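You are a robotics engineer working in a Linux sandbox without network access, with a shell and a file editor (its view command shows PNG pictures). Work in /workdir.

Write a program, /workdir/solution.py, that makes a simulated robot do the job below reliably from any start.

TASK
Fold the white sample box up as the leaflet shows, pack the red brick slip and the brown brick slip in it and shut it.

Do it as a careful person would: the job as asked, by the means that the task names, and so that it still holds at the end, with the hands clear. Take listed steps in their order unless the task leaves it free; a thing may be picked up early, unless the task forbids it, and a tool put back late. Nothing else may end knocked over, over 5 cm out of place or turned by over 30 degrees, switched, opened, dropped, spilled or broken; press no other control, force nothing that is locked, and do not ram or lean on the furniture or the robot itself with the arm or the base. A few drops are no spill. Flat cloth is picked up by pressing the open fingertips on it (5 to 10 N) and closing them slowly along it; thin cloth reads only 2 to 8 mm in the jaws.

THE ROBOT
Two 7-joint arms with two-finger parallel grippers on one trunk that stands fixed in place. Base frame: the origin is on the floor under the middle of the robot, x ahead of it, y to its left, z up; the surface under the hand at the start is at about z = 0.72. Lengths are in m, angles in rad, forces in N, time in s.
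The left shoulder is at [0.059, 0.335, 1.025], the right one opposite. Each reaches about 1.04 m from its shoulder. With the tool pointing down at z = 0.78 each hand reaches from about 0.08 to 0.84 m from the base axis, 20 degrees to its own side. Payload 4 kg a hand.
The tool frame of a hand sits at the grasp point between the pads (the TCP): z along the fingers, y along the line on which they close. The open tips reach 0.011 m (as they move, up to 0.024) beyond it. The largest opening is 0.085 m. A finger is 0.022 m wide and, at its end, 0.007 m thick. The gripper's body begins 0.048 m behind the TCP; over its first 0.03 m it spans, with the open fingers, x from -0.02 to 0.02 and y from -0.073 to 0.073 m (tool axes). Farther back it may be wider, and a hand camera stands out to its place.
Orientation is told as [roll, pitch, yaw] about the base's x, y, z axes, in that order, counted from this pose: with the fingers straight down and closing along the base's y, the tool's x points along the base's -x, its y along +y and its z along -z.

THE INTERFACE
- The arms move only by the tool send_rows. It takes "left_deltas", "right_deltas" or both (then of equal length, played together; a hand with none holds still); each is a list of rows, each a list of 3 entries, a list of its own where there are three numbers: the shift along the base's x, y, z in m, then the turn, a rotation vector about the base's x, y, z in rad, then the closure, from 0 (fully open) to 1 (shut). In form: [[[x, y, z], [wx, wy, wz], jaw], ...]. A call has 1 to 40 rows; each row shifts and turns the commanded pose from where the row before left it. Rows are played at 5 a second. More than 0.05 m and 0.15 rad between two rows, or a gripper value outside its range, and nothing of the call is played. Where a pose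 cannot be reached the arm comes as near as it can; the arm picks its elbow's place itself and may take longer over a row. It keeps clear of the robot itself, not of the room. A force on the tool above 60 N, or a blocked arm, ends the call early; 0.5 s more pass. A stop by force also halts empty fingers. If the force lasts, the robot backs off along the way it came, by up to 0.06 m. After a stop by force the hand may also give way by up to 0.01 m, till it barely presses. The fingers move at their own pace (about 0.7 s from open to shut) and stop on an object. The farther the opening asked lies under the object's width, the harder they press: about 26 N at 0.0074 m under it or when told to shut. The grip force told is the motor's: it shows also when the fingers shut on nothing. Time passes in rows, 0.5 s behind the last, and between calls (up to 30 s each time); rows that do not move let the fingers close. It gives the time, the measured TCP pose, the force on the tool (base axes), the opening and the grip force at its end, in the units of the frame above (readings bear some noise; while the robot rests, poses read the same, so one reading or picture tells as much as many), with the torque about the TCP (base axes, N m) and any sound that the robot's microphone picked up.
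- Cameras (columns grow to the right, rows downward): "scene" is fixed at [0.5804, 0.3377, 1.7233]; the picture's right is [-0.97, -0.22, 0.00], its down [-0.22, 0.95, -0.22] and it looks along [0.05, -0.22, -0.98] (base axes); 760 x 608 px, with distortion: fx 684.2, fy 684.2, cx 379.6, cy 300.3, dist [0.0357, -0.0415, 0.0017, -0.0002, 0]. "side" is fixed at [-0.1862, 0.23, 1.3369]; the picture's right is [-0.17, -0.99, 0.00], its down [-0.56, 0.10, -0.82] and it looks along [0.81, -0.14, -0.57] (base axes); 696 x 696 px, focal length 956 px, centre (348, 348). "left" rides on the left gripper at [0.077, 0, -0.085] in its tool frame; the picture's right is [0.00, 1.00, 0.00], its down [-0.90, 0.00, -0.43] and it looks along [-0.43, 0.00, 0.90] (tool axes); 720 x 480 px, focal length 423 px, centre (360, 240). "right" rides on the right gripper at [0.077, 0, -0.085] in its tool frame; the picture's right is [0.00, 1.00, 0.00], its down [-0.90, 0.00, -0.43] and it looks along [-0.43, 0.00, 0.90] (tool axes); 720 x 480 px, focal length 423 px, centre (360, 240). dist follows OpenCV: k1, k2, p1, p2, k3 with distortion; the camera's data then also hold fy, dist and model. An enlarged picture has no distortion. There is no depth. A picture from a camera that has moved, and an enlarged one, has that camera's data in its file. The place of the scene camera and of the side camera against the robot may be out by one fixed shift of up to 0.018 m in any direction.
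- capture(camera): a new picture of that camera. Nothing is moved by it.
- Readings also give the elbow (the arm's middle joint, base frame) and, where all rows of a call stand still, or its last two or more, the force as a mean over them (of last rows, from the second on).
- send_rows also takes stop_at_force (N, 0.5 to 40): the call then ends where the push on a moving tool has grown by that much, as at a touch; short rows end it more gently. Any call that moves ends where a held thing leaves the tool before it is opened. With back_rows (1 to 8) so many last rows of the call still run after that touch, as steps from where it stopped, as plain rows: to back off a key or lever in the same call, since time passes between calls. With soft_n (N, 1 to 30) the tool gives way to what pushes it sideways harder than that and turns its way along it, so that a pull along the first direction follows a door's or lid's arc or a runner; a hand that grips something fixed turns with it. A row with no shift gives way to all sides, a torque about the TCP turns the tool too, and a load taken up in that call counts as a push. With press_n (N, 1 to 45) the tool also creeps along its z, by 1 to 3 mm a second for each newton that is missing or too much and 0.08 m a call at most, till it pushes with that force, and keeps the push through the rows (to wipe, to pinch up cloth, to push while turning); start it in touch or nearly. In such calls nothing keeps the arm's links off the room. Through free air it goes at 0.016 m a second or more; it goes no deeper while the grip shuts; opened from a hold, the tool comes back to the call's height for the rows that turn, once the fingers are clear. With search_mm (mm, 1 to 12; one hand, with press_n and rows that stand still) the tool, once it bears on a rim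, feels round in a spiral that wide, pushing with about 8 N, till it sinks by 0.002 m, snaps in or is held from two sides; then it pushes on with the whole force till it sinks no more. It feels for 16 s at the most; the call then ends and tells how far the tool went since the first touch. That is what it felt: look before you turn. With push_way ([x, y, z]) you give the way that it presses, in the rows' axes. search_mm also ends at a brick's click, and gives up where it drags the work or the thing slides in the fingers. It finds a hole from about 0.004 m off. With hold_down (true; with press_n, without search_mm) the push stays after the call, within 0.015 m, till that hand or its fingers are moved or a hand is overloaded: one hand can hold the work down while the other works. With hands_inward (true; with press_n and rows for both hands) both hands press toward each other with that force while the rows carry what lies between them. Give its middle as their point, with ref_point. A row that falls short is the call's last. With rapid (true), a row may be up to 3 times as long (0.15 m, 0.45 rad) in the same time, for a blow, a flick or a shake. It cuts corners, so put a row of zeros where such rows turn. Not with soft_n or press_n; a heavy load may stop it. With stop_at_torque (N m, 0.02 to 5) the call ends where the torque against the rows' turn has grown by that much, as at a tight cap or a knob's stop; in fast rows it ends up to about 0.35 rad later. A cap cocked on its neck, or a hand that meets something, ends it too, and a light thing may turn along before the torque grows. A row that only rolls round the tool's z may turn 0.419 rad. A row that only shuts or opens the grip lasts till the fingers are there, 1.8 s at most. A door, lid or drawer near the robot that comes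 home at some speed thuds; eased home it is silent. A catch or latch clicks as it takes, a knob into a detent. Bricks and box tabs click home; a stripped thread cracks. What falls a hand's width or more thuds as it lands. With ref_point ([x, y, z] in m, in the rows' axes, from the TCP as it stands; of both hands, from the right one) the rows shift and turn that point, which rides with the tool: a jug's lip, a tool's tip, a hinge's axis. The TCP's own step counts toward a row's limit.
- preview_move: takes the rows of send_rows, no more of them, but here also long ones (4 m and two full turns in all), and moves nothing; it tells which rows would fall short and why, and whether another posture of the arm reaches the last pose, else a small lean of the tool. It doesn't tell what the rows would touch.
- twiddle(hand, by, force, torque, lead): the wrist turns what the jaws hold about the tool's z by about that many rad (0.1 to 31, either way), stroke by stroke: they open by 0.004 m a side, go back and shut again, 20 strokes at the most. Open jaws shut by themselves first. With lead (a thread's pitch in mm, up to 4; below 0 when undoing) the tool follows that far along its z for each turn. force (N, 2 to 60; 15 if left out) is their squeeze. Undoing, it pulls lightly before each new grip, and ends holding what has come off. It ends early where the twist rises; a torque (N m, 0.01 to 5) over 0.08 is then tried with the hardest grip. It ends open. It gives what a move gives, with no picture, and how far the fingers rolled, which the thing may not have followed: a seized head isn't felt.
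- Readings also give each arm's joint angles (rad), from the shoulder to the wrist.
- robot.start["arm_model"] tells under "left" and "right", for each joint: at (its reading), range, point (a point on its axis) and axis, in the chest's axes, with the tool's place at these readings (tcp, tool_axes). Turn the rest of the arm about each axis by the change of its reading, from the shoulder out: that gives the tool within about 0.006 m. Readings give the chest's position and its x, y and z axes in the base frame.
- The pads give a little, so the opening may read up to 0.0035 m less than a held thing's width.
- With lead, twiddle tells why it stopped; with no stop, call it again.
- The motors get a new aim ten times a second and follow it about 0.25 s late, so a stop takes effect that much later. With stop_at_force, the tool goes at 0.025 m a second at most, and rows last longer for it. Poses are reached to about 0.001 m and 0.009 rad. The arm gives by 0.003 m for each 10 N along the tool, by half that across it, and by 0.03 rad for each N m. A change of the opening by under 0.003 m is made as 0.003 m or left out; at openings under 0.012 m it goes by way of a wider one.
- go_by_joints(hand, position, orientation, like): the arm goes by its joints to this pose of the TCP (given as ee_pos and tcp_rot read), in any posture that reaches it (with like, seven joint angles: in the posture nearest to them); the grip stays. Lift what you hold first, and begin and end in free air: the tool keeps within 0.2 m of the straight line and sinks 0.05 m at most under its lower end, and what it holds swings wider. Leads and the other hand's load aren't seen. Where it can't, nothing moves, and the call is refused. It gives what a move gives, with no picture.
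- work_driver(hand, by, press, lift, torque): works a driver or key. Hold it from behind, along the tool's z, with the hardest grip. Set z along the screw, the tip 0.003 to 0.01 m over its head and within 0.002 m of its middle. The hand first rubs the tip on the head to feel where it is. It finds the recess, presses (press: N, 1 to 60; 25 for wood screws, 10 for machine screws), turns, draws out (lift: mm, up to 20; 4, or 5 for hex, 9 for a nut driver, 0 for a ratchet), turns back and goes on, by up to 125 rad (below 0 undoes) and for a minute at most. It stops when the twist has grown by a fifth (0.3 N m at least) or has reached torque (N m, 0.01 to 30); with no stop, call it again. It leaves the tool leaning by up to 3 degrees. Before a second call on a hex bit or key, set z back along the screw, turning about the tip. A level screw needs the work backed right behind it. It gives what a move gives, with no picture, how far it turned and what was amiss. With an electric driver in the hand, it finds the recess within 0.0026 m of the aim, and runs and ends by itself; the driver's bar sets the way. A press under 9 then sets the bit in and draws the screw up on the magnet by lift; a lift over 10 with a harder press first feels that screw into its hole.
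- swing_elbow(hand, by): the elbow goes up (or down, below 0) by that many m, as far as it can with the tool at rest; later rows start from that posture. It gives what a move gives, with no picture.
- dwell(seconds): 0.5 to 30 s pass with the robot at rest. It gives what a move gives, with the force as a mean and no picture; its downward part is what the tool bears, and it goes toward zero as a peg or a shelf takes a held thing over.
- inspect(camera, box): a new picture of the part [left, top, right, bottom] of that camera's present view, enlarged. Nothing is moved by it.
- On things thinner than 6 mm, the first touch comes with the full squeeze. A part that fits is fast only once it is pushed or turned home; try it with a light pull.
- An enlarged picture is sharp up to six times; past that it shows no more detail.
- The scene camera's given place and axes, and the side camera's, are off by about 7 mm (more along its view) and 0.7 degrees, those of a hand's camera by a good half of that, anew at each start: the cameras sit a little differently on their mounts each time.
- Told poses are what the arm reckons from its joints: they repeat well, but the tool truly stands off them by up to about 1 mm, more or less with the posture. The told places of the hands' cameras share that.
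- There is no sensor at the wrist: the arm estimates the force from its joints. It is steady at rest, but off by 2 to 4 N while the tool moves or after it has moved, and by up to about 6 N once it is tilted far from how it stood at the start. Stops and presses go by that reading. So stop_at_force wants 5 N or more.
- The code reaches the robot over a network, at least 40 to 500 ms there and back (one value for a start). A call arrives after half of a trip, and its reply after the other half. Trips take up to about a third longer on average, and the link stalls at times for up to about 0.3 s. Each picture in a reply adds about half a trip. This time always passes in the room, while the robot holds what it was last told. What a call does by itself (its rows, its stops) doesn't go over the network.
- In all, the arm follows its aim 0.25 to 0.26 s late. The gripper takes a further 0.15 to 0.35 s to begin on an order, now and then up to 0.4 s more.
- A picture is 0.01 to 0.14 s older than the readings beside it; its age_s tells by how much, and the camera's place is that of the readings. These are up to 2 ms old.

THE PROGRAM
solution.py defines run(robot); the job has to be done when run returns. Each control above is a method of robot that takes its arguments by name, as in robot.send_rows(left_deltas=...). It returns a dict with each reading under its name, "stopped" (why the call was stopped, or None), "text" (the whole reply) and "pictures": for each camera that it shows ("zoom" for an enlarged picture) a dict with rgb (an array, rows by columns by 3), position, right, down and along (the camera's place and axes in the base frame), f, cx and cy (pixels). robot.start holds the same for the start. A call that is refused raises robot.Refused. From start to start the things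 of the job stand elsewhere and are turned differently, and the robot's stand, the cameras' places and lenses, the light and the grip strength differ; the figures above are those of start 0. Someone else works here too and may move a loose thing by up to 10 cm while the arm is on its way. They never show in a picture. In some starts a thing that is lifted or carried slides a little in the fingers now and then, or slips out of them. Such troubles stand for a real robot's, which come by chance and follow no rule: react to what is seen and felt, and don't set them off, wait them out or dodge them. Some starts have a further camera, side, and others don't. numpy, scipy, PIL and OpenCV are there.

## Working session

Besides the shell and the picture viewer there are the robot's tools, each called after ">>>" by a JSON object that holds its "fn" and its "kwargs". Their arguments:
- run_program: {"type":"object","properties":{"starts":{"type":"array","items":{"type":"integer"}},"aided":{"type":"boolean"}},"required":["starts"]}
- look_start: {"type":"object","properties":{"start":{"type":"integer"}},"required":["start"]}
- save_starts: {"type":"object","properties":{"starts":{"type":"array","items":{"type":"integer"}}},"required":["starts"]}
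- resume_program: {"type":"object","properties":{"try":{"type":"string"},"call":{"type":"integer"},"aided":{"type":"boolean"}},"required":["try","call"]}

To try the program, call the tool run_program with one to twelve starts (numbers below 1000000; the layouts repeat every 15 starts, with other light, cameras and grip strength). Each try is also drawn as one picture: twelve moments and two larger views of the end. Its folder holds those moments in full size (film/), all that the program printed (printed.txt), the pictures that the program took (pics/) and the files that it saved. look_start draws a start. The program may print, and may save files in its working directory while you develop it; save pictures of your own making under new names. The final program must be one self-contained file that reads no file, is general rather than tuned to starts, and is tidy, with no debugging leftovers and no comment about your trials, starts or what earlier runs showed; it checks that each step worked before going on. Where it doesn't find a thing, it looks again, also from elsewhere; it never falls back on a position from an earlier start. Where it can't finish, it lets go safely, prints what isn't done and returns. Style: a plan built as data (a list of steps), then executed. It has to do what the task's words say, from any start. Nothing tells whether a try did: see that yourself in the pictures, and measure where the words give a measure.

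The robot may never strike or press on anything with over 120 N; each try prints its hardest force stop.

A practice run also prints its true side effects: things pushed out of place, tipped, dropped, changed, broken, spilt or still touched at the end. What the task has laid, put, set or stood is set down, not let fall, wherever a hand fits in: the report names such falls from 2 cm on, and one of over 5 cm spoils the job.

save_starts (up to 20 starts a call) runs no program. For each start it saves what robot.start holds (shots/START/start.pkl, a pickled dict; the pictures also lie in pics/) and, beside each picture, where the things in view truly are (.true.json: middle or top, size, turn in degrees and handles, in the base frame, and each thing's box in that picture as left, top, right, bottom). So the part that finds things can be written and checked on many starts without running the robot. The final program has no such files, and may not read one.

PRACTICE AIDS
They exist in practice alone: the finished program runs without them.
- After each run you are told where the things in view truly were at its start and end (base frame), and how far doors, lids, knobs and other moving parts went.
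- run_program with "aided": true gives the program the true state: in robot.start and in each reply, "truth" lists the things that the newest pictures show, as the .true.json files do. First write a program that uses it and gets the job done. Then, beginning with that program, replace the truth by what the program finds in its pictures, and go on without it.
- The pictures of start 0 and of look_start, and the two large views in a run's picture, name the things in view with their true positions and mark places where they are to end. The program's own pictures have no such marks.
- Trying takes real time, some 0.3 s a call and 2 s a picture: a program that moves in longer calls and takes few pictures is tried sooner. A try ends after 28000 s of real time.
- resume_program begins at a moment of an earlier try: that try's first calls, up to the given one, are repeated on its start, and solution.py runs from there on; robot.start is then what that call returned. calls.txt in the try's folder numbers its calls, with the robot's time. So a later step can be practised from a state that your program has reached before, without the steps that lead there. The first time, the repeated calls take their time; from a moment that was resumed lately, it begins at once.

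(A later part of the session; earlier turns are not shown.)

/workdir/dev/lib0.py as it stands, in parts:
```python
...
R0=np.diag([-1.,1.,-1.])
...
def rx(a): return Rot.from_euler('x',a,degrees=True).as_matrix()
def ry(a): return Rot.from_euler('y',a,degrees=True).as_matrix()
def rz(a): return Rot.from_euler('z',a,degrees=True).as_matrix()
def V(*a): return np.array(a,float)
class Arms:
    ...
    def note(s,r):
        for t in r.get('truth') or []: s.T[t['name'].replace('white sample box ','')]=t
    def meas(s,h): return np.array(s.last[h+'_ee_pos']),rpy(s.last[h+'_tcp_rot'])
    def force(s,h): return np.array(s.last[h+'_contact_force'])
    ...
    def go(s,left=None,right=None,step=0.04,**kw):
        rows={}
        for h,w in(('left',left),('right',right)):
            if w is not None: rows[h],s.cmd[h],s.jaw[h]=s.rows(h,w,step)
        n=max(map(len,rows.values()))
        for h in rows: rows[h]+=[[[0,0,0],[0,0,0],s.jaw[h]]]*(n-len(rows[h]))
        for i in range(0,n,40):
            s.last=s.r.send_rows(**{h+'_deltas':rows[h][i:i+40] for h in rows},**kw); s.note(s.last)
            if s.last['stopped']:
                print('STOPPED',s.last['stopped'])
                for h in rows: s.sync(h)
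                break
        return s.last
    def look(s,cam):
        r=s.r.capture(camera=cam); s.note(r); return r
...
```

>>> {"fn": "run_program", "kwargs": {"starts": [0], "aided": true}}

```text
start 0: the program ran to its end; ended at 62 s after 44 calls; force stops 0; side effects: samples is still touched; picture: runs/004_start0/film.png
truly, at the start (base frame, m): white sample box middle [0.588, 0.101, 0.721], turned -33.0 degrees; red brick slip middle [0.321, 0.01, 0.73], turned -124.0 degrees; white sample box inside top [0.589, 0.103, 0.723], turned -33.0 degrees; brown brick slip middle [0.49, -0.16, 0.73], turned 125.0 degrees; white sample box inner wall middle [0.512, -0.016, 0.721], turned to 0.0 degrees (shut 90.0, open 0.0); white sample box wall top middle [0.525, 0.003, 0.721], turned to 0.0 degrees (shut 90.0, open 0.0); white sample box right front ear middle [0.621, -0.033, 0.721], turned to 0.0 degrees (shut 90.0, open 0.0); white sample box front wall middle [0.537, 0.022, 0.721], turned to -0.0 degrees (shut 90.0, open 0.0); white sample box left front ear middle [0.452, 0.076, 0.721], turned to 0.0 degrees (shut 90.0, open 0.0); white sample box right side middle [0.673, 0.046, 0.721], turned to 0.0 degrees (shut 90.0, open 0.0); white sample box left back ear middle [0.554, 0.234, 0.721], turned to 0.0 degrees (shut 90.0, open 0.0); white sample box left side middle [0.503, 0.156, 0.721], turned to 0.0 degrees (shut 90.0, open 0.0); white sample box left lid wing middle [0.612, 0.306, 0.721], turned to 0.0 degrees (shut 90.0, open 0.0); white sample box back wall middle [0.639, 0.18, 0.721], turned to -0.0 degrees (shut 90.0, open 0.0); leaflet middle [0.879, -0.05, 0.853], turned -144.0 degrees; white sample box lid middle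 [0.687, 0.254, 0.721], turned to 0.0 degrees (shut 90.0, open 0.0)
truly, at the end (base frame, m): white sample box middle [0.589, 0.101, 0.721], turned -33.0 degrees; red brick slip middle [0.321, 0.01, 0.73], turned -124.0 degrees; white sample box inside top [0.59, 0.102, 0.723], turned -33.0 degrees; brown brick slip middle [0.49, -0.16, 0.73], turned 125.0 degrees; white sample box left side middle [0.505, 0.156, 0.721], turned to 0.0 degrees (shut 90.0, open 0.0); white sample box front wall middle [0.539, 0.022, 0.722], turned to 0.0 degrees (shut 90.0, open 0.0); white sample box wall top middle [0.526, 0.003, 0.722], turned to -0.0 degrees (shut 90.0, open 0.0); white sample box right front ear middle [0.623, -0.034, 0.722], turned to 0.0 degrees (shut 90.0, open 0.0); white sample box left back ear middle [0.555, 0.234, 0.722], turned to 0.0 degrees (shut 90.0, open 0.0); white sample box right side middle [0.674, 0.046, 0.722], turned to 0.0 degrees (shut 90.0, open 0.0); white sample box inner wall middle [0.514, -0.016, 0.722], turned to -0.0 degrees (shut 90.0, open 0.0); white sample box left front ear middle [0.453, 0.076, 0.722], turned to 0.0 degrees (shut 90.0, open 0.0); white sample box back wall middle [0.64, 0.179, 0.721], turned to 0.0 degrees (shut 90.0, open 0.0); white sample box right back ear middle [0.725, 0.124, 0.722], turned to 0.0 degrees (shut 90.0, open 0.0); white sample box left lid wing middle [0.613, 0.306, 0.721], turned to 0.0 degrees (shut 90.0, open 0.0); white sample box lid middle [0.689, 0.254, 0.721], turned to -0.0 degrees (shut 90.0, open 0.0)
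truly, parts that move: white sample box inner wall turns from 90 (shut) to 0 (open) degrees: 0 at the start, 0 to 0 on the way, -0 at the end; white sample box wall top turns from 90 (shut) to 0 (open) degrees: 0 at the start, 0 to 0 on the way, -0 at the end; white sample box right front ear turns from 90 (shut) to 0 (open) degrees: 0 at the start, 0 to 0 on the way, 0 at the end; white sample box front wall turns from 90 (shut) to 0 (open) degrees: -0 at the start, -0 to -0 on the way, 0 at the end; white sample box left front ear turns from 90 (shut) to 0 (open) degrees: 0 at the start, 0 to 0 on the way, 0 at the end; white sample box right side turns from 90 (shut) to 0 (open) degrees: 0 at the start, 0 to 0 on the way, 0 at the end; white sample box left back ear turns from 90 (shut) to 0 (open) degrees: 0 at the start, 0 to 0 on the way, 0 at the end; white sample box left side turns from 90 (shut) to 0 (open) degrees: 0 at the start, 0 to 0 on the way, 0 at the end
2  3.00e+01  1.00e-01] F [-1.8  0.2 -0.5] q [0.316, 0.778, 0.033, 1.831, -0.042, 0.534, 0.323]
in left tip [-130.6   30.3   -0.2] cmd [-1.3e+02  3.0e+01  1.0e-01] F [-1.2 -0.2  0.1] q [0.316, 0.78, 0.033, 1.829, -0.042, 0.538, 0.323]
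10 left tip [-129.4   29.9    6.4] cmd [-129.4   30.     7. ] F [-1.2  0.  -0.4] q [0.318, 0.766, 0.033, 1.824, -0.042, 0.555, 0.321]
10 16.9 {}
20 left tip [-128.2   30.1   13.6] cmd [-127.6   30.    13.6] F [-0.4 -0.4 -0.8] q [0.318, 0.754, 0.033, 1.817, -0.04, 0.574, 0.319]
20 18.1 {}
30 left tip [-121.4   30.2   20.1] cmd [-121.7   30.    19.9] F [-0.5  0.  -0.5] q [0.323, 0.749, 0.035, 1.792, -0.04, 0.604, 0.316]
30 19.4 {}
45 left tip [-115.5   29.5   27.8] cmd [-115.4   30.    28. ] F [-1.9  0.1 -1.5] q [0.328, 0.74, 0.037, 1.77, -0.04, 0.634, 0.311]
45 20.8 {}
60 left tip [-107.8   30.1   27.9] cmd [-107.2   30.    28. ] F [-1.5 -1.   0. ] q [0.332, 0.752, 0.037, 1.74, -0.04, 0.653, 0.305]
60 22.1 {}
75 left tip [-97.6  30.5  28. ] cmd [-97.7  30.   28. ] F [-1.2  0.  -0.7] q [0.335, 0.766, 0.037, 1.703, -0.04, 0.675, 0.302]
75 23.5 {}
90 left tip [-87.6  30.3  27.6] cmd [-87.5  30.   28. ] F [-0.3  0.8 -0.7] q [0.34, 0.782, 0.038, 1.669, -0.04, 0.696, 0.295]
90 25.0 {}
rel left tip [-120.7   29.9   27.5] cmd [-120.   30.   28.] F [0.2 0.5 0.2] q [0.321, 0.733, 0.031, 1.791, -0.037, 0.616, 0.312]
rel 25.9 {}
-85 left tip [-85.7  30.4  27.4] cmd [-85.  30.  28.] F [-1.2  0.   0.8] q [0.34, 0.784, 0.035, 1.665, -0.038, 0.695, 0.293]
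-85 28.0 {}
rel left tip [-120.2   30.    28.1] cmd [-120.   30.   28.] F [-1.  -0.5  0.4] q [0.318, 0.733, 0.03, 1.789, -0.033, 0.618, 0.309]
rel 29.4 {}
-80 left tip [-79.9  30.5  27.7] cmd [-80.  30.  28.] F [-2.5  0.2  0.4] q [0.34, 0.791, 0.033, 1.644, -0.035, 0.707, 0.288]
-80 31.7 {}
rel left tip [-120.    30.2   27.8] cmd [-120.   30.   28.] F [-1.2 -0.4  0.3] q [0.316, 0.733, 0.026, 1.791, -0.03, 0.618, 0.305]
rel 33.1 {}
-75 left tip [-75.3  30.5  27.3] cmd [-75.  30.  28.] F [-2.2 -1.   0.4] q [0.34, 0.799, 0.03, 1.627, -0.031, 0.716, 0.283]
-75 35.6 {}
rel left tip [-120.    30.3   27.9] cmd [-120.   30.   28.] F [-1.4 -0.2 -0.1] q [0.314, 0.733, 0.023, 1.789, -0.026, 0.618, 0.304]
rel 37.2 {}
-70 left tip [-70.2  31.1  27.7] cmd [-70.  30.  28.] F [-0.8  0.5 -0.8] q [0.34, 0.806, 0.026, 1.606, -0.028, 0.728, 0.278]
-70 39.9 {}
rel left tip [-120.    30.9   27.7] cmd [-120.   30.   28.] F [-1.1  0.5  0.7] q [0.311, 0.733, 0.019, 1.789, -0.023, 0.618, 0.3]
rel 41.5 {}
wait 41.5 {}
```

```bash
cd /workdir; head -40 runs/004_start0/printed.txt | cut -c1-220; python3 -c "
import cv2,numpy as np,glob
g=sorted(glob.glob('runs/004_start0/pics/*side.png'))[1:]
cv2.imwrite('v/a.png',np.hstack([cv2.imread(x)[100:560,50:560] for x in (g[0],g[4])]))
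"
```

```text
a left tip [-139.6   29.8   59.5] cmd [-140.   30.   60.] F [-0.4  0.8 -0.1] q [0.316, 0.646, 0.042, 1.833, -0.038, 0.667, 0.326]
a right tip [ 39.5 -40.   39.7] cmd [ 40. -40.  40.] F [1.6 1.8 0. ] q [0.063, 1.011, -0.728, 1.621, 1.072, 0.339, 2.798]
b left tip [-139.8   30.4    6.7] cmd [-140.   30.    8.] F [-1.3  0.1  0.4] q [0.311, 0.754, 0.033, 1.857, -0.042, 0.536, 0.328]
b right tip [ 39.2 -40.3  11.6] cmd [ 40. -40.  12.] F [0.9 1.  1.5] q [0.101, 1.04, -0.649, 1.628, 1.121, 0.264, 2.742]
STOPPED stopped in row 7 (right hand): the force on the tool changed by as much as was asked; the commanded pose now lies on the row's line, as far along as the tool got
hold right tip [ 39.8 -39.8   8.6] cmd [ 39.8 -39.8   8.6] F [0.4 0.1 2.5] q [0.105, 1.045, -0.646, 1.623, 1.126, 0.262, 2.738]
hold right tip [ 39.8 -39.8   8.6] cmd [ 39.8 -39.8   6.6] F [ 0.2 -0.3  4.8] q [0.106, 1.044, -0.642, 1.625, 1.127, 0.257, 2.735]
STOPPED stopped in row 12 (left hand): the force on the tool changed by as much as was asked; the commanded pose now lies on the row's line, as far along as the tool got
table left tip [-139.5   30.1   -0.4] cmd [-139.5   30.1   -0.4] F [-1.3  0.2  0.5] q [0.309, 0.768, 0.031, 1.861, -0.042, 0.517, 0.328]
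time_s: 11.0
left_ee_pos: [0.4875, 0.2022, 0.7436]
left_tcp_rot: [0.0, -0.004, 2.564]
left_contact_force: [-1.0, 0.9, 0.5]
left_ft_torque: [-0.04, -0.1, 0.01]
left_width: 0.0
left_grip_force: 20.9
left_joint angles: [0.309, 0.768, 0.031, 1.861, -0.042, 0.517, 0.328]
left_elbow: [0.3402, 0.2461, 1.3272]
right_ee_pos: [0.5931, 0.0357, 0.7494]
right_tcp_rot: [0.002, -0.525, 0.993]
right_contact_force: [0.7, 0.1, 1.9]
right_ft_torque: [-0.03, 0.31, 0.09]
right_width: 0.0
right_grip_force: 15.6
right_joint angles: [0.105, 1.045, -0.646, 1.625, 1.126, 0.262, 2.738]
right_elbow: [0.4211, -0.2991, 1.239]
left joints allow a turn about the tool's z of: [3.84, -4.363]
chest position: [-0.0, -0.0, 1.0248]
chest axes: [[1.0, 0.0, 0.0], [0.0, 1.0, 0.0], [0.0, 0.0, 1.0]]
stopped in row 12 (left hand): the force on the tool changed by as much as was asked; the commanded pose now lies on the row's line, as far along as the tool got
up left tip [-139.4   30.2   -0.4] cmd [-140.    30.    -0.4] F [-1.1  0.1  0.2] q [0.309, 0.768, 0.031, 1.861, -0.042, 0.517, 0.328]
in left tip [-132.3   30.3   -0.4] cmd [-1.32e+02  3.00e+01  1.00e-01] F [-0.7 -0.1  0.5] q [0.314, 0.777, 0.033, 1.836, -0.042, 0.532, 0.325]
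in left tip [-131.1   30.4   -0.2] cmd [-1.31e+02  3.00e+01  1.00e-01] F [-1.8  0.2 -0.5] q [0.316, 0.778, 0.033, 1.831, -0.042, 0.534, 0.323]
in left tip [-130.6   30.3   -0.2] cmd [-1.3e+02  3.0e+01  1.0e-01] F [-1.2 -0.2  0.1] q [0.316, 0.78, 0.033, 1.829, -0.042, 0.538, 0.323]
10 left tip [-129.4   29.9    6.4] cmd [-129.4   30.     7. ] F [-1.2  0.  -0.4] q [0.318, 0.766, 0.033, 1.824, -0.042, 0.555, 0.321]
10 16.9 {}
20 left tip [-128.2   30.1   13.6] cmd [-127.6   30.    13.6] F [-0.4 -0.4 -0.8] q [0.318, 0.754, 0.033, 1.817, -0.04, 0.574, 0.319]
20 18.1 {}
30 left tip [-121.4   30.2   20.1] cmd [-121.7   30.    19.9] F [-0.5  0.  -0.5] q [0.323, 0.749, 0.035, 1.792, -0.04, 0.604, 0.316]
30 19.4 {}
```

View /workdir/v/a.png

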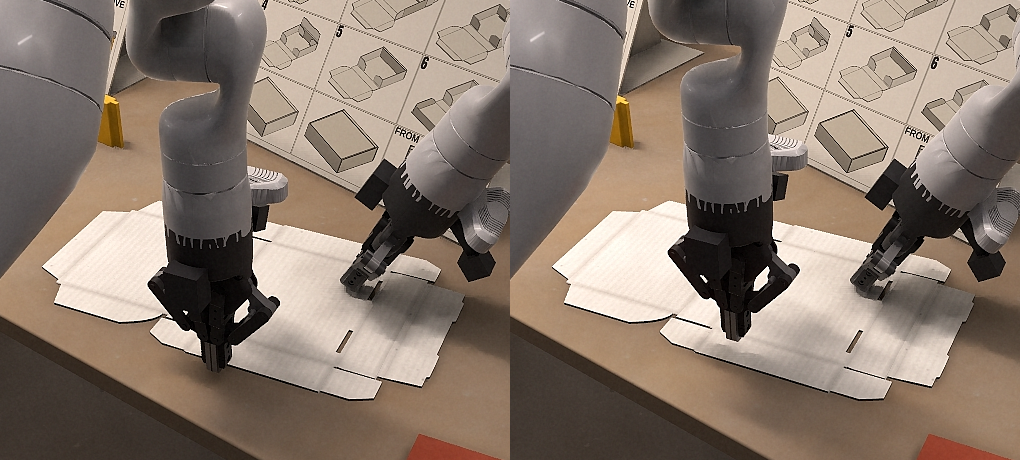

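```bash
cd /workdir; cat dev/lib0.py > solution.py; cat >> solution.py <<'E'
def run(robot):
    A=Arms(robot)
    b=A.T['white sample box']; o=V(*b['centre']); o[2]=0.72; B=rz(b['yaw'])
    W=lambda x,y,z:o+B@V(x,y,z)/1000
    Bx=lambda p:np.round(B.T@(p-o)*1000,1).tolist()
    def tp(x,y,z,R,off,j,st=0.04): return (W(x,y,z)-R@off/1000,R,j,st)
    def rep(s,h,off):
        p,R=A.meas(h); print(s,h,'tip',Bx(p+R@off/1000),'cmd',Bx(A.cmd[h][0]+A.cmd[h][1]@off/1000),'F',np.round(B.T@A.force(h),1))
    def ang(s,cam='side'):
        A.look(cam); print(s,round(A.last['time_s'],1),A.ang(),A.T['white sample box']['centre'])
    def zoom(p,n=58):
        c=robot.start['pictures']['side']; d=p-c['position']; u=c['cx']+c['f']*(d@c['right'])/(d@c['along']); v=c['cy']+c['f']*(d@c['down'])/(d@c['along'])
        A.note(robot.inspect(camera='side',box=[int(u-n),int(v-n),int(u+n),int(v+n)]))
    RL=B@ry(-10)@rz(90)@R0
    RR=B@rx(30)@rz(90)@R0
    oR=V(0,0,24); oL=V(0,42.5,11)
    A.go(left=[(V(0.47,0.27,1.0),rz(70)@R0,0),tp(-130,30,60,RL,oL,0)],right=[(V(0.5,-0.135,0.95),rz(30)@R0,1),tp(50,-40,40,RR,oR,1)])
    A.go(right=[tp(50,-40,12,RR,oR,1)],left=[tp(-130,30,8,RL,oL,0)])
    A.go(right=[tp(50,-40,-5,RR,oR,1,0.002)],stop_at_force=10); rep('hold','right',oR)
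    p,R=A.meas('right'); A.go(right=[(p-V(0,0,0.005),R)]); rep('hold','right',oR)
    A.go(left=[tp(-130,30,-5,RL,oL,0,0.001)],stop_at_force=6); rep('table','left',oL)
    p,R=A.meas('left'); z0=Bx(p+R@oL/1000)[2]+0.2
    zoom(W(-121,30,10))
    A.go(left=[tp(-124,30,z0,RL,oL,0)])
    for x in (-122,-121,-120,-119.5):
        A.go(left=[tp(x,30,z0,RL,oL,0)]*2); rep('in','left',oL)
    zoom(W(-121,30,10))
    for t in (3,6,10,20,30):
        a=np.radians(t)
        A.go(left=[tp(-81.5-39.5*np.cos(a)+1.5+t/10,30,min(z0+39.5*np.sin(a),28),RL,oL,0,0.001)]); rep(t,'left',oL); zoom(W(-121,30,10)); print(A.ang())
    A.go(left=[tp(-150,30,60,RL,oL,0)]); ang('rel')
E
cat > dev/m.py <<'E'
import sys,cv2,numpy as np,glob
# montage: m.py run pattern cols width [indices]
d=sorted(glob.glob('runs/*'))[-1] if sys.argv[1]=='-' else glob.glob('runs/'+sys.argv[1]+'*')[0]
f=sorted(glob.glob(d+'/'+('' if '/' in sys.argv[2] else 'pics/')+sys.argv[2]+'.png')); cols=int(sys.argv[3]); w=int(sys.argv[4])
if len(sys.argv)>5: f=[f[i] for i in eval(sys.argv[5])] if ':' not in sys.argv[5] else eval('f['+sys.argv[5]+']')
ims=[]
for x in f:
    i=cv2.imread(x); i=cv2.resize(i,(w,int(w*i.shape[0]/i.shape[1])),interpolation=cv2.INTER_AREA); cv2.putText(i,x.split('/')[-1][:-4],(3,14),0,0.5,(0,255,0),1); ims.append(i)
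h=max(i.shape[0] for i in ims); ims=[np.pad(i,((0,h-i.shape[0]),(0,0),(0,0))) for i in ims]
while len(ims)%cols: ims.append(ims[0]*0)
cv2.imwrite('v/a.png',np.vstack([np.hstack(ims[i:i+cols]) for i in range(0,len(ims),cols)])); print(d,len(f))
E
```

```text
(no output)
```

>>> {"fn": "run_program", "kwargs": {"starts": [0], "aided": true}}

```text
start 0: the program ran to its end; ended at 24 s after 24 calls; force stops 0; side effects: samples is still touched; picture: runs/005_start0/film.png
truly, at the start (base frame, m): white sample box middle [0.588, 0.101, 0.721], turned -33.0 degrees; red brick slip middle [0.321, 0.01, 0.73], turned -124.0 degrees; white sample box inside top [0.589, 0.103, 0.723], turned -33.0 degrees; brown brick slip middle [0.49, -0.16, 0.73], turned 125.0 degrees; white sample box inner wall middle [0.512, -0.016, 0.721], turned to 0.0 degrees (shut 90.0, open 0.0); white sample box wall top middle [0.525, 0.003, 0.721], turned to 0.0 degrees (shut 90.0, open 0.0); white sample box right front ear middle [0.621, -0.033, 0.721], turned to 0.0 degrees (shut 90.0, open 0.0); white sample box front wall middle [0.537, 0.022, 0.721], turned to -0.0 degrees (shut 90.0, open 0.0); white sample box left front ear middle [0.452, 0.076, 0.721], turned to 0.0 degrees (shut 90.0, open 0.0); white sample box right side middle [0.673, 0.046, 0.721], turned to 0.0 degrees (shut 90.0, open 0.0); white sample box left back ear middle [0.554, 0.234, 0.721], turned to 0.0 degrees (shut 90.0, open 0.0); white sample box left side middle [0.503, 0.156, 0.721], turned to 0.0 degrees (shut 90.0, open 0.0); white sample box left lid wing middle [0.612, 0.306, 0.721], turned to 0.0 degrees (shut 90.0, open 0.0); white sample box back wall middle [0.639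, 0.18, 0.721], turned to -0.0 degrees (shut 90.0, open 0.0); leaflet middle [0.879, -0.05, 0.853], turned -144.0 degrees; white sample box lid middle [0.687, 0.254, 0.721], turned to 0.0 degrees (shut 90.0, open 0.0)
truly, at the end (base frame, m): white sample box middle [0.589, 0.102, 0.721], turned -33.0 degrees; red brick slip middle [0.321, 0.01, 0.73], turned -124.0 degrees; white sample box inside top [0.59, 0.103, 0.723], turned -33.0 degrees; brown brick slip middle [0.49, -0.16, 0.73], turned 125.0 degrees; white sample box front wall middle [0.538, 0.023, 0.722], turned to 0.0 degrees (shut 90.0, open 0.0); white sample box right front ear middle [0.622, -0.033, 0.722], turned to 0.0 degrees (shut 90.0, open 0.0); white sample box right side middle [0.674, 0.047, 0.722], turned to 0.0 degrees (shut 90.0, open 0.0); white sample box left side middle [0.504, 0.157, 0.721], turned to 0.0 degrees (shut 90.0, open 0.0); white sample box wall top middle [0.525, 0.004, 0.722], turned to -0.0 degrees (shut 90.0, open 0.0); white sample box left back ear middle [0.555, 0.235, 0.722], turned to 0.0 degrees (shut 90.0, open 0.0); white sample box inner wall middle [0.513, -0.015, 0.722], turned to -0.0 degrees (shut 90.0, open 0.0); white sample box left front ear middle [0.452, 0.077, 0.722], turned to 0.0 degrees (shut 90.0, open 0.0); white sample box back wall middle [0.64, 0.181, 0.721], turned to -0.0 degrees (shut 90.0, open 0.0); white sample box right back ear middle [0.724, 0.125, 0.722], turned to 0.0 degrees (shut 90.0, open 0.0); white sample box left lid wing middle [0.612, 0.307, 0.721], turned to -0.0 degrees (shut 90.0, open 0.0); white sample box lid middle [0.688, 0.255, 0.721], turned to 0.0 degrees (shut 90.0, open 0.0)
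truly, parts that move: white sample box inner wall turns from 90 (shut) to 0 (open) degrees: 0 at the start, 0 to 0 on the way, -0 at the end; white sample box wall top turns from 90 (shut) to 0 (open) degrees: 0 at the start, 0 to 0 on the way, -0 at the end; white sample box right front ear turns from 90 (shut) to 0 (open) degrees: 0 at the start, 0 to 0 on the way, 0 at the end; white sample box front wall turns from 90 (shut) to 0 (open) degrees: -0 at the start, -0 to -0 on the way, 0 at the end; white sample box left front ear turns from 90 (shut) to 0 (open) degrees: 0 at the start, 0 to 0 on the way, 0 at the end; white sample box right side turns from 90 (shut) to 0 (open) degrees: 0 at the start, 0 to 0 on the way, 0 at the end; white sample box left back ear turns from 90 (shut) to 0 (open) degrees: 0 at the start, 0 to 0 on the way, 0 at the end; white sample box left side turns from 90 (shut) to 0 (open) degrees: 0 at the start, 0 to 0 on the way, 0 at the end
STOPPED stopped in row 6 (right hand): the force on the tool changed by as much as was asked; the commanded pose now lies on the row's line, as far along as the tool got
hold right tip [50.1, -39.9, 8.7] cmd [50.1, -39.9, 8.7] F [0.8 1.2 1.6]
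hold right tip [50.2, -39.5, 8.5] cmd [50.1, -39.9, 3.7] F [ 0.4 -0.1  7.8]
STOPPED stopped in row 12 (left hand): the force on the tool changed by as much as was asked; the commanded pose now lies on the row's line, as far along as the tool got
table left tip [-130.0, 30.2, 0.3] cmd [-130.0, 30.2, 0.3] F [-0.7 -0.4  1.6]
in left tip [-122.0, 30.7, 0.0] cmd [-122.0, 30.0, 0.5] F [-2.  -1.  -0.5]
in left tip [-121.3, 30.1, 0.1] cmd [-121.0, 30.0, 0.5] F [-1.8 -0.3 -0.6]
in left tip [-119.9, 30.3, 0.5] cmd [-120.0, 30.0, 0.5] F [-2.2 -0.1 -0.5]
in left tip [-120.0, 30.2, 0.3] cmd [-119.5, 30.0, 0.5] F [-2.3  0.1 -0.5]
3 left tip [-119.2, 31.2, 2.5] cmd [-119.1, 30.0, 2.6] F [-1.6 -0.7 -0.1]
{}
6 left tip [-118.3, 30.3, 4.5] cmd [-118.7, 30.0, 4.6] F [-1.1 -0.6 -1.4]
{}
10 left tip [-118.4, 30.4, 6.5] cmd [-117.9, 30.0, 7.4] F [-1.6 -1.2 -0.9]
{}
20 left tip [-115.1, 29.9, 13.5] cmd [-115.1, 30.0, 14.0] F [-1.5 -0.8 -1. ]
{}
30 left tip [-111.7, 30.1, 20.1] cmd [-111.2, 30.0, 20.2] F [-1.1 -0.6 -1.2]
{}
rel 24.1 {} [0.589, 0.102, 0.721]
```

```bash
cd /workdir; python3 dev/m.py - '*zoom' 4 400
```

```text
runs/005_start0 7
```

View /workdir/v/a.png

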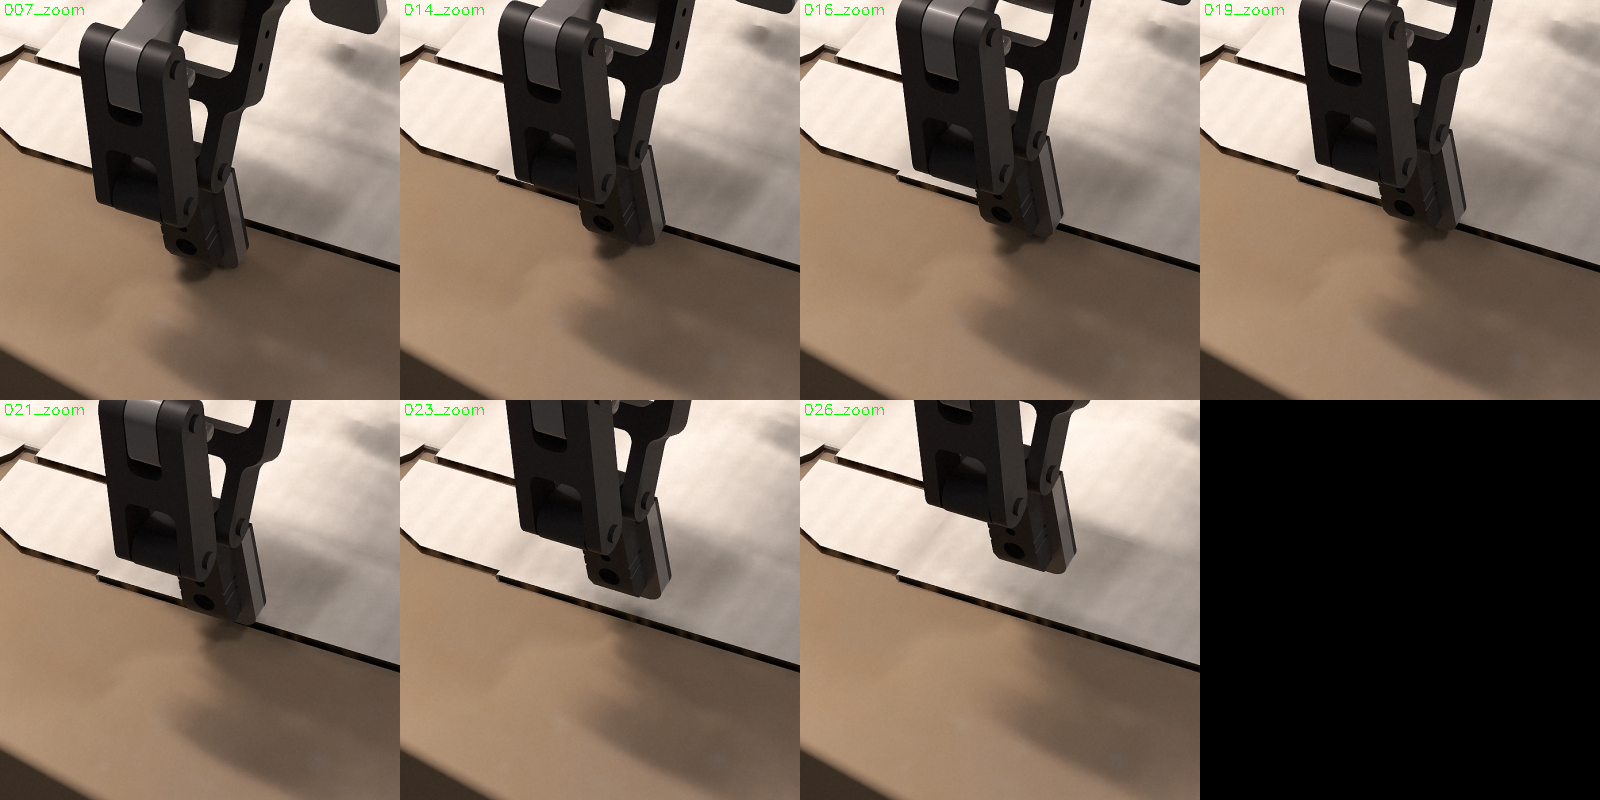

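```bash
cd /workdir; cat > dev/ex.py <<'E'
def setup(robot):
    global A,o,B
    A=Arms(robot)
    if 'white sample box' not in A.T: A.look('scene'); A.look('side')
    b=A.T['white sample box']; o=V(*b['centre']); o[2]=0.72; B=rz(b['yaw'])
def W(x,y,z): return o+B@V(x,y,z)/1000
def Bx(p): return np.round(B.T@(p-o)*1000,1).tolist()
def tp(x,y,z,R,off,j,st=0.04): return (W(x,y,z)-R@off/1000,R,j,st)
def tip(h,off):
    p,R=A.meas(h); return V(*Bx(p+R@off/1000))
def rep(s,h,off):
    print(s,h[0],'tip',tip(h,off).tolist(),'cmd',Bx(A.cmd[h][0]+A.cmd[h][1]@off/1000),'F',np.round(B.T@A.force(h),1).tolist())
def ang(s,cam='side'):
    A.look(cam); print(s,round(A.last['time_s'],1),A.ang(),Bx(V(*A.T['white sample box']['centre'])))
def zoom(p,n=58,cam='side'):
    c=A.r.start['pictures'][cam] if cam in A.r.start['pictures'] else A.look(cam)['pictures'][cam]
    d=p-c['position']; u=c['cx']+c['f']*(d@c['right'])/(d@c['along']); v=c['cy']+c['f']*(d@c['down'])/(d@c['along'])
    A.note(A.r.inspect(camera=cam,box=[int(u-n),int(v-n),int(u+n),int(v+n)]))
E
sed -i "s/print('STOPPED',s.last\['stopped'\])/print('STOP',s.last['stopped'][:60])/" dev/lib0.py
cat dev/lib0.py dev/ex.py > solution.py; cat >> solution.py <<'E'
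def run(robot):
    setup(robot)
    RL=B@ry(-10)@rz(90)@R0
    RR=B@rx(30)@rz(90)@R0
    oR=V(0,0,24); oL=V(0,42.5,11)
    A.go(left=[(V(0.47,0.27,1.0),rz(70)@R0,0),tp(-130,30,60,RL,oL,0)],right=[(V(0.5,-0.135,0.95),rz(30)@R0,1),tp(50,-40,40,RR,oR,1)])
    A.go(right=[tp(50,-40,12,RR,oR,1)],left=[tp(-130,30,8,RL,oL,0)])
    A.go(right=[tp(50,-40,-5,RR,oR,1,0.002)],stop_at_force=10); rep('hold','right',oR)
    p,R=A.meas('right'); A.go(right=[(p-V(0,0,0.010),R)]); rep('hold','right',oR)
    A.go(left=[tp(-130,30,-5,RL,oL,0,0.001)],stop_at_force=6); rep('table','left',oL)
    z0=tip('left',oL)[2]+0.2
    A.go(left=[tp(-124,30,z0,RL,oL,0)])
    for x in range(-121,-110):
        A.go(left=[tp(x,30,z0,RL,oL,0)]*2); rep('in','left',oL)
        if (B.T@A.force('left'))[0]<-6: break
    zoom(W(-121,30,10))
    for t in (3,6,10,20,30,45):
        a=np.radians(t)
        A.go(left=[tp(x+39.5*(1-np.cos(a))+t/20,30,min(z0+39.5*np.sin(a),28),RL,oL,0,0.001)]); rep(t,'left',oL); zoom(W(-121,30,10)); print(A.ang())
    A.go(left=[tp(-150,30,60,RL,oL,0)]); ang('rel')
E
```

```text
(no output)
```

>>> {"fn": "run_program", "kwargs": {"starts": [0], "aided": true}}

```text
start 0: the program ran to its end; ended at 34 s after 32 calls; force stops 0; side effects: samples is still touched; picture: runs/006_start0/film.png
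truly, at the start (base frame, m): white sample box middle [0.588, 0.101, 0.721], turned -33.0 degrees; red brick slip middle [0.321, 0.01, 0.73], turned -124.0 degrees; white sample box inside top [0.589, 0.103, 0.723], turned -33.0 degrees; brown brick slip middle [0.49, -0.16, 0.73], turned 125.0 degrees; white sample box inner wall middle [0.512, -0.016, 0.721], turned to 0.0 degrees (shut 90.0, open 0.0); white sample box wall top middle [0.525, 0.003, 0.721], turned to 0.0 degrees (shut 90.0, open 0.0); white sample box right front ear middle [0.621, -0.033, 0.721], turned to 0.0 degrees (shut 90.0, open 0.0); white sample box front wall middle [0.537, 0.022, 0.721], turned to -0.0 degrees (shut 90.0, open 0.0); white sample box left front ear middle [0.452, 0.076, 0.721], turned to 0.0 degrees (shut 90.0, open 0.0); white sample box right side middle [0.673, 0.046, 0.721], turned to 0.0 degrees (shut 90.0, open 0.0); white sample box left back ear middle [0.554, 0.234, 0.721], turned to 0.0 degrees (shut 90.0, open 0.0); white sample box left side middle [0.503, 0.156, 0.721], turned to 0.0 degrees (shut 90.0, open 0.0); white sample box left lid wing middle [0.612, 0.306, 0.721], turned to 0.0 degrees (shut 90.0, open 0.0); white sample box back wall middle [0.639, 0.18, 0.721], turned to -0.0 degrees (shut 90.0, open 0.0); leaflet middle [0.879, -0.05, 0.853], turned -144.0 degrees; white sample box lid middle [0.687, 0.254, 0.721], turned to 0.0 degrees (shut 90.0, open 0.0)
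truly, at the end (base frame, m): white sample box middle [0.596, 0.098, 0.721], turned -33.0 degrees; red brick slip middle [0.321, 0.01, 0.73], turned -124.0 degrees; white sample box inside top [0.597, 0.1, 0.723], turned -33.0 degrees; brown brick slip middle [0.49, -0.16, 0.73], turned 125.0 degrees; white sample box front wall middle [0.545, 0.02, 0.722], turned to 0.0 degrees (shut 90.0, open 0.0); white sample box right front ear middle [0.629, -0.036, 0.722], turned to 0.0 degrees (shut 90.0, open 0.0); white sample box wall top middle [0.532, 0.001, 0.722], turned to -0.0 degrees (shut 90.0, open 0.0); white sample box left side middle [0.511, 0.154, 0.722], turned to 0.0 degrees (shut 90.0, open 0.0); white sample box right side middle [0.681, 0.043, 0.722], turned to 0.0 degrees (shut 90.0, open 0.0); white sample box inner wall middle [0.52, -0.018, 0.722], turned to -0.0 degrees (shut 90.0, open 0.0); white sample box left back ear middle [0.563, 0.231, 0.722], turned to 0.0 degrees (shut 90.0, open 0.0); white sample box left front ear middle [0.46, 0.074, 0.722], turned to 0.0 degrees (shut 90.0, open 0.0); white sample box back wall middle [0.647, 0.177, 0.721], turned to -0.0 degrees (shut 90.0, open 0.0); white sample box right back ear middle [0.731, 0.121, 0.722], turned to 0.0 degrees (shut 90.0, open 0.0); white sample box left lid wing middle [0.621, 0.303, 0.722], turned to 0.0 degrees (shut 90.0, open 0.0); white sample box lid middle [0.696, 0.251, 0.722], turned to 0.0 degrees (shut 90.0, open 0.0)
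truly, parts that move: white sample box inner wall turns from 90 (shut) to 0 (open) degrees: 0 at the start, 0 to 0 on the way, -0 at the end; white sample box wall top turns from 90 (shut) to 0 (open) degrees: 0 at the start, 0 to 0 on the way, -0 at the end; white sample box right front ear turns from 90 (shut) to 0 (open) degrees: 0 at the start, 0 to 0 on the way, 0 at the end; white sample box front wall turns from 90 (shut) to 0 (open) degrees: -0 at the start, -0 to -0 on the way, 0 at the end; white sample box left front ear turns from 90 (shut) to 0 (open) degrees: 0 at the start, 0 to 0 on the way, 0 at the end; white sample box right side turns from 90 (shut) to 0 (open) degrees: 0 at the start, 0 to 0 on the way, 0 at the end; white sample box left back ear turns from 90 (shut) to 0 (open) degrees: 0 at the start, 0 to 0 on the way, 0 at the end; white sample box left side turns from 90 (shut) to 0 (open) degrees: 0 at the start, 0 to 0 on the way, 0 at the end
STOP stopped in row 7 (right hand): the force on the tool changed
hold r tip [50.2, -40.1, 8.7] cmd [50.2, -40.1, 8.7] F [1.3, 1.3, 1.1]
hold r tip [50.3, -39.2, 8.2] cmd [50.2, -40.1, -1.3] F [-0.7, -2.7, 15.8]
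STOP stopped in row 13 (left hand): the force on the tool changed
table l tip [-130.2, 30.4, 0.2] cmd [-130.2, 30.4, 0.2] F [-1.7, -1.2, 1.0]
in l tip [-121.0, 30.4, 0.3] cmd [-121.0, 30.0, 0.4] F [-1.6, -0.2, -1.7]
in l tip [-119.5, 30.1, 0.3] cmd [-120.0, 30.0, 0.4] F [-0.5, -0.8, -2.0]
in l tip [-119.7, 30.2, 0.3] cmd [-119.0, 30.0, 0.4] F [-0.7, -0.8, -2.2]
in l tip [-118.8, 30.4, 0.4] cmd [-118.0, 30.0, 0.4] F [-2.0, 0.9, -1.9]
in l tip [-117.3, 30.4, 0.5] cmd [-117.0, 30.0, 0.4] F [-1.8, 0.4, -1.4]
in l tip [-116.1, 30.3, 0.4] cmd [-116.0, 30.0, 0.4] F [-1.5, 0.9, -1.6]
in l tip [-116.1, 30.3, 0.4] cmd [-115.0, 30.0, 0.4] F [-1.4, 0.5, -1.8]
in l tip [-115.0, 30.3, 0.3] cmd [-114.0, 30.0, 0.4] F [-0.8, 0.5, -1.3]
in l tip [-114.1, 30.7, 0.0] cmd [-113.0, 30.0, 0.4] F [-2.6, 0.5, 1.2]
in l tip [-112.7, 30.6, 0.1] cmd [-112.0, 30.0, 0.4] F [-1.2, 0.2, -0.5]
in l tip [-111.1, 30.5, 0.3] cmd [-111.0, 30.0, 0.4] F [-1.3, 0.2, -0.9]
3 l tip [-111.1, 30.4, 2.4] cmd [-110.8, 30.0, 2.5] F [-1.1, -0.6, -1.3]
{}
6 l tip [-110.8, 30.6, 4.8] cmd [-110.5, 30.0, 4.5] F [-0.7, -1.3, -1.0]
{}
10 l tip [-109.8, 30.2, 6.8] cmd [-109.9, 30.0, 7.3] F [-0.5, -1.4, -0.3]
{}
20 l tip [-108.0, 30.4, 13.3] cmd [-107.6, 30.0, 13.9] F [-1.0, 0.1, 0.2]
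{}
30 l tip [-104.5, 30.8, 19.0] cmd [-104.2, 30.0, 20.2] F [-1.6, 0.1, 0.6]
{}
45 l tip [-98.6, 30.7, 26.8] cmd [-97.2, 30.0, 28.0] F [-1.4, 0.0, -0.8]
{}
rel 33.9 {} [8.3, 1.8, 1.0]
```

```bash
cd /workdir; cat dev/lib0.py dev/ex.py > solution.py; cat >> solution.py <<'E'
def run(robot):
    setup(robot)
    RL=B@ry(-10)@rz(90)@R0
    RR=B@rx(30)@rz(90)@R0
    oR=V(0,0,24); oL=V(0,42.5,11)
    A.go(left=[(V(0.47,0.27,1.0),rz(70)@R0,0),tp(-130,0,60,RL,oL,0)],right=[(V(0.5,-0.135,0.95),rz(30)@R0,1),tp(50,0,40,RR,oR,1)])
    A.go(right=[tp(50,0,12,RR,oR,1)],left=[tp(-130,0,8,RL,oL,0)])
    zoom(W(50,0,10),30)
    A.go(right=[tp(50,0,-5,RR,oR,1,0.002)],stop_at_force=10); rep('hold','right',oR)
    p,R=A.meas('right'); A.go(right=[(p-V(0,0,0.010),R)]); rep('hold','right',oR)
    zoom(W(50,0,10),30)
    A.go(left=[tp(-130,0,-5,RL,oL,0,0.001)],stop_at_force=6); rep('table','left',oL)
    z0=tip('left',oL)[2]+0.2
    A.go(left=[tp(-124,0,z0,RL,oL,0)])
    A.go(left=[tp(-115,0,z0,RL,oL,0,0.004)],stop_at_force=8); rep('in','left',oL); rep('hold','right',oR); ang('x')
    A.go(left=[tp(-108,0,z0,RL,oL,0)]); rep('in','left',oL); rep('hold','right',oR); ang('x')
    for i in range(3):
        A.last=robot.dwell(seconds=1); rep('in','left',oL); rep('hold','right',oR); ang('x')
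    zoom(W(50,0,10),30)
    zoom(W(-110,0,10),30)
    A.go(left=[tp(-100,0,z0+8,RL,oL,0),tp(-90,0,z0+20,RL,oL,0)]); rep('in','left',oL); rep('hold','right',oR); ang('x')
    zoom(W(-110,0,10),58)
E
```

```text
(no output)
```

>>> {"fn": "run_program", "kwargs": {"starts": [0], "aided": true}}

```text
start 0: the program ran to its end; ended at 21 s after 23 calls; force stops 0; side effects: samples is still touched; picture: runs/007_start0/film.png
truly, at the start (base frame, m): white sample box middle [0.588, 0.101, 0.721], turned -33.0 degrees; red brick slip middle [0.321, 0.01, 0.73], turned -124.0 degrees; white sample box inside top [0.589, 0.103, 0.723], turned -33.0 degrees; brown brick slip middle [0.49, -0.16, 0.73], turned 125.0 degrees; white sample box inner wall middle [0.512, -0.016, 0.721], turned to 0.0 degrees (shut 90.0, open 0.0); white sample box wall top middle [0.525, 0.003, 0.721], turned to 0.0 degrees (shut 90.0, open 0.0); white sample box right front ear middle [0.621, -0.033, 0.721], turned to 0.0 degrees (shut 90.0, open 0.0); white sample box front wall middle [0.537, 0.022, 0.721], turned to -0.0 degrees (shut 90.0, open 0.0); white sample box left front ear middle [0.452, 0.076, 0.721], turned to 0.0 degrees (shut 90.0, open 0.0); white sample box right side middle [0.673, 0.046, 0.721], turned to 0.0 degrees (shut 90.0, open 0.0); white sample box left back ear middle [0.554, 0.234, 0.721], turned to 0.0 degrees (shut 90.0, open 0.0); white sample box left side middle [0.503, 0.156, 0.721], turned to 0.0 degrees (shut 90.0, open 0.0); white sample box left lid wing middle [0.612, 0.306, 0.721], turned to 0.0 degrees (shut 90.0, open 0.0); white sample box back wall middle [0.639, 0.18, 0.721], turned to -0.0 degrees (shut 90.0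, open 0.0); leaflet middle [0.879, -0.05, 0.853], turned -144.0 degrees; white sample box lid middle [0.687, 0.254, 0.721], turned to 0.0 degrees (shut 90.0, open 0.0)
truly, at the end (base frame, m): white sample box middle [0.6, 0.097, 0.721], turned -32.0 degrees; red brick slip middle [0.321, 0.01, 0.73], turned -124.0 degrees; white sample box inside top [0.601, 0.098, 0.723], turned -32.0 degrees; brown brick slip middle [0.49, -0.16, 0.73], turned 125.0 degrees; white sample box left side middle [0.515, 0.151, 0.722], turned to 0.2 degrees (shut 90.0, open 0.0); white sample box right side middle [0.686, 0.043, 0.722], turned to 0.0 degrees (shut 90.0, open 0.0); white sample box front wall middle [0.55, 0.018, 0.722], turned to 0.0 degrees (shut 90.0, open 0.0); white sample box right front ear middle [0.635, -0.037, 0.722], turned to 0.0 degrees (shut 90.0, open 0.0); white sample box left front ear middle [0.464, 0.071, 0.722], turned to 0.0 degrees (shut 90.0, open 0.0); white sample box left back ear middle [0.565, 0.229, 0.722], turned to 0.1 degrees (shut 90.0, open 0.0); white sample box wall top middle [0.538, -0.002, 0.722], turned to -0.0 degrees (shut 90.0, open 0.0); white sample box back wall middle [0.65, 0.176, 0.721], turned to -0.0 degrees (shut 90.0, open 0.0); white sample box right back ear middle [0.735, 0.122, 0.722], turned to 0.0 degrees (shut 90.0, open 0.0); white sample box inner wall middle [0.526, -0.021, 0.722], turned to -0.0 degrees (shut 90.0, open 0.0); white sample box left lid wing middle [0.622, 0.302, 0.722], turned to 0.0 degrees (shut 90.0, open 0.0); white sample box lid middle [0.698, 0.251, 0.722], turned to 0.0 degrees (shut 90.0, open 0.0)
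truly, parts that move: white sample box inner wall turns from 90 (shut) to 0 (open) degrees: 0 at the start, 0 to 0 on the way, -0 at the end; white sample box wall top turns from 90 (shut) to 0 (open) degrees: 0 at the start, 0 to 0 on the way, -0 at the end; white sample box right front ear turns from 90 (shut) to 0 (open) degrees: 0 at the start, 0 to 0 on the way, 0 at the end; white sample box front wall turns from 90 (shut) to 0 (open) degrees: -0 at the start, -0 to -0 on the way, 0 at the end; white sample box left front ear turns from 90 (shut) to 0 (open) degrees: 0 at the start, 0 to 0 on the way, 0 at the end; white sample box right side turns from 90 (shut) to 0 (open) degrees: 0 at the start, 0 to 0 on the way, 0 at the end; white sample box left back ear turns from 90 (shut) to 0 (open) degrees: 0 at the start, 0 to 0.1 on the way, 0.1 at the end; white sample box left side turns from 90 (shut) to 0 (open) degrees: 0 at the start, 0 to 0.2 on the way, 0.2 at the end
STOP stopped in row 7 (right hand): the force on the tool changed
hold r tip [50.1, -0.7, 8.7] cmd [50.1, -0.7, 8.7] F [-0.3, 1.2, 2.7]
hold r tip [50.4, 0.7, 8.2] cmd [50.1, -0.7, -1.3] F [-1.6, -4.5, 16.0]
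STOP stopped in row 13 (left hand): the force on the tool changed
table l tip [-129.8, 0.1, 0.1] cmd [-129.8, 0.1, 0.1] F [-1.7, -0.9, 0.4]
in l tip [-115.1, 0.7, 0.2] cmd [-115.0, 0.0, 0.3] F [-2.7, -1.7, 0.5]
hold r tip [50.7, 0.8, 8.7] cmd [50.1, -0.7, -1.3] F [0.1, 0.6, 2.4]
x 14.1 {} [4.2, 2.7, 1.0]
in l tip [-108.0, 0.2, 0.4] cmd [-108.0, 0.0, 0.3] F [-2.7, 0.4, 0.6]
hold r tip [50.3, 0.7, 8.7] cmd [50.1, -0.7, -1.3] F [0.0, 0.9, 2.1]
x 14.9 {} [11.4, 2.6, 1.0]
in l tip [-107.9, 0.3, 0.3] cmd [-108.0, 0.0, 0.3] F [-2.4, 0.0, 0.2]
hold r tip [50.4, 0.8, 8.7] cmd [50.1, -0.7, -1.3] F [-0.2, 1.0, 2.2]
x 16.5 {} [11.4, 2.6, 1.0]
in l tip [-107.9, 0.3, 0.3] cmd [-108.0, 0.0, 0.3] F [-2.3, -0.1, 0.3]
hold r tip [50.4, 0.8, 8.7] cmd [50.1, -0.7, -1.3] F [-0.2, 1.0, 2.3]
x 18.2 {} [11.4, 2.6, 1.0]
in l tip [-107.9, 0.3, 0.3] cmd [-108.0, 0.0, 0.3] F [-2.2, -0.1, 0.3]
hold r tip [50.4, 0.8, 8.7] cmd [50.1, -0.7, -1.3] F [-0.1, 0.9, 2.2]
x 19.8 {} [11.4, 2.6, 1.0]
in l tip [-89.7, 0.6, 19.9] cmd [-90.0, -0.0, 20.3] F [-1.9, -0.8, -1.1]
hold r tip [50.5, 0.8, 8.7] cmd [50.1, -0.7, -1.3] F [0.6, 1.3, 1.7]
x 21.1 {} [12.2, 3.2, 1.0]
```

```bash
cd /workdir; python3 dev/m.py - '*zoom' 5 360
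```

```text
runs/007_start0 5
```

View /workdir/v/a.png

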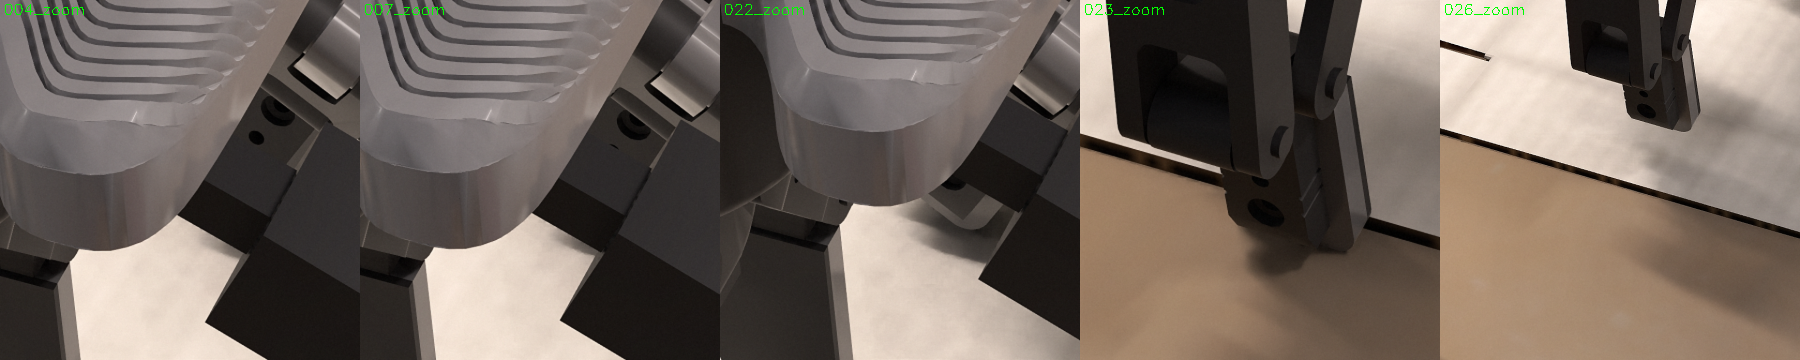

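```bash
cd /workdir; cat dev/lib0.py dev/ex.py > solution.py; cat >> solution.py <<'E'
def run(robot):
    setup(robot)
    RL=B@ry(-10)@rz(90)@R0
    RR=B@rx(30)@rz(90)@R0
    oR=V(0,0,24); oL=V(0,42.5,11)
    A.go(left=[(V(0.47,0.27,1.0),rz(70)@R0,0),tp(-130,0,60,RL,oL,0)],right=[(V(0.5,-0.135,0.95),rz(30)@R0,1),tp(50,0,40,RR,oR,1)])
    A.go(right=[tp(50,0,10,RR,oR,1)],left=[tp(-130,0,8,RL,oL,0)])
    A.go(right=[tp(50,0,10,RR,oR,1)]*10,press_n=20,hold_down=True,push_way=[0,0,-1]); rep('hold','right',oR); print(A.last['time_s'],A.last['text'].split('\n')[-1])
    A.go(left=[tp(-130,0,-5,RL,oL,0,0.001)],stop_at_force=6); rep('table','left',oL); rep('hold','right',oR)
    z0=tip('left',oL)[2]+0.2
    A.go(left=[tp(-124,0,z0,RL,oL,0)])
    for x in range(-121,-110):
        A.go(left=[tp(x,0,z0,RL,oL,0)]*2); rep('in','left',oL); rep('hold','right',oR)
        if (B.T@A.force('left'))[0]<-6: break
    for t in (3,6,10,20,30,45):
        a=np.radians(t)
        A.go(left=[tp(x+39.5*(1-np.cos(a))+t/20,0,min(z0+39.5*np.sin(a),28),RL,oL,0,0.001)]); rep(t,'left',oL); zoom(W(-121,0,10)); print(A.ang())
    A.go(left=[tp(-150,0,60,RL,oL,0)]); ang('rel'); rep('hold','right',oR)
E
```

```text
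(no output)
```

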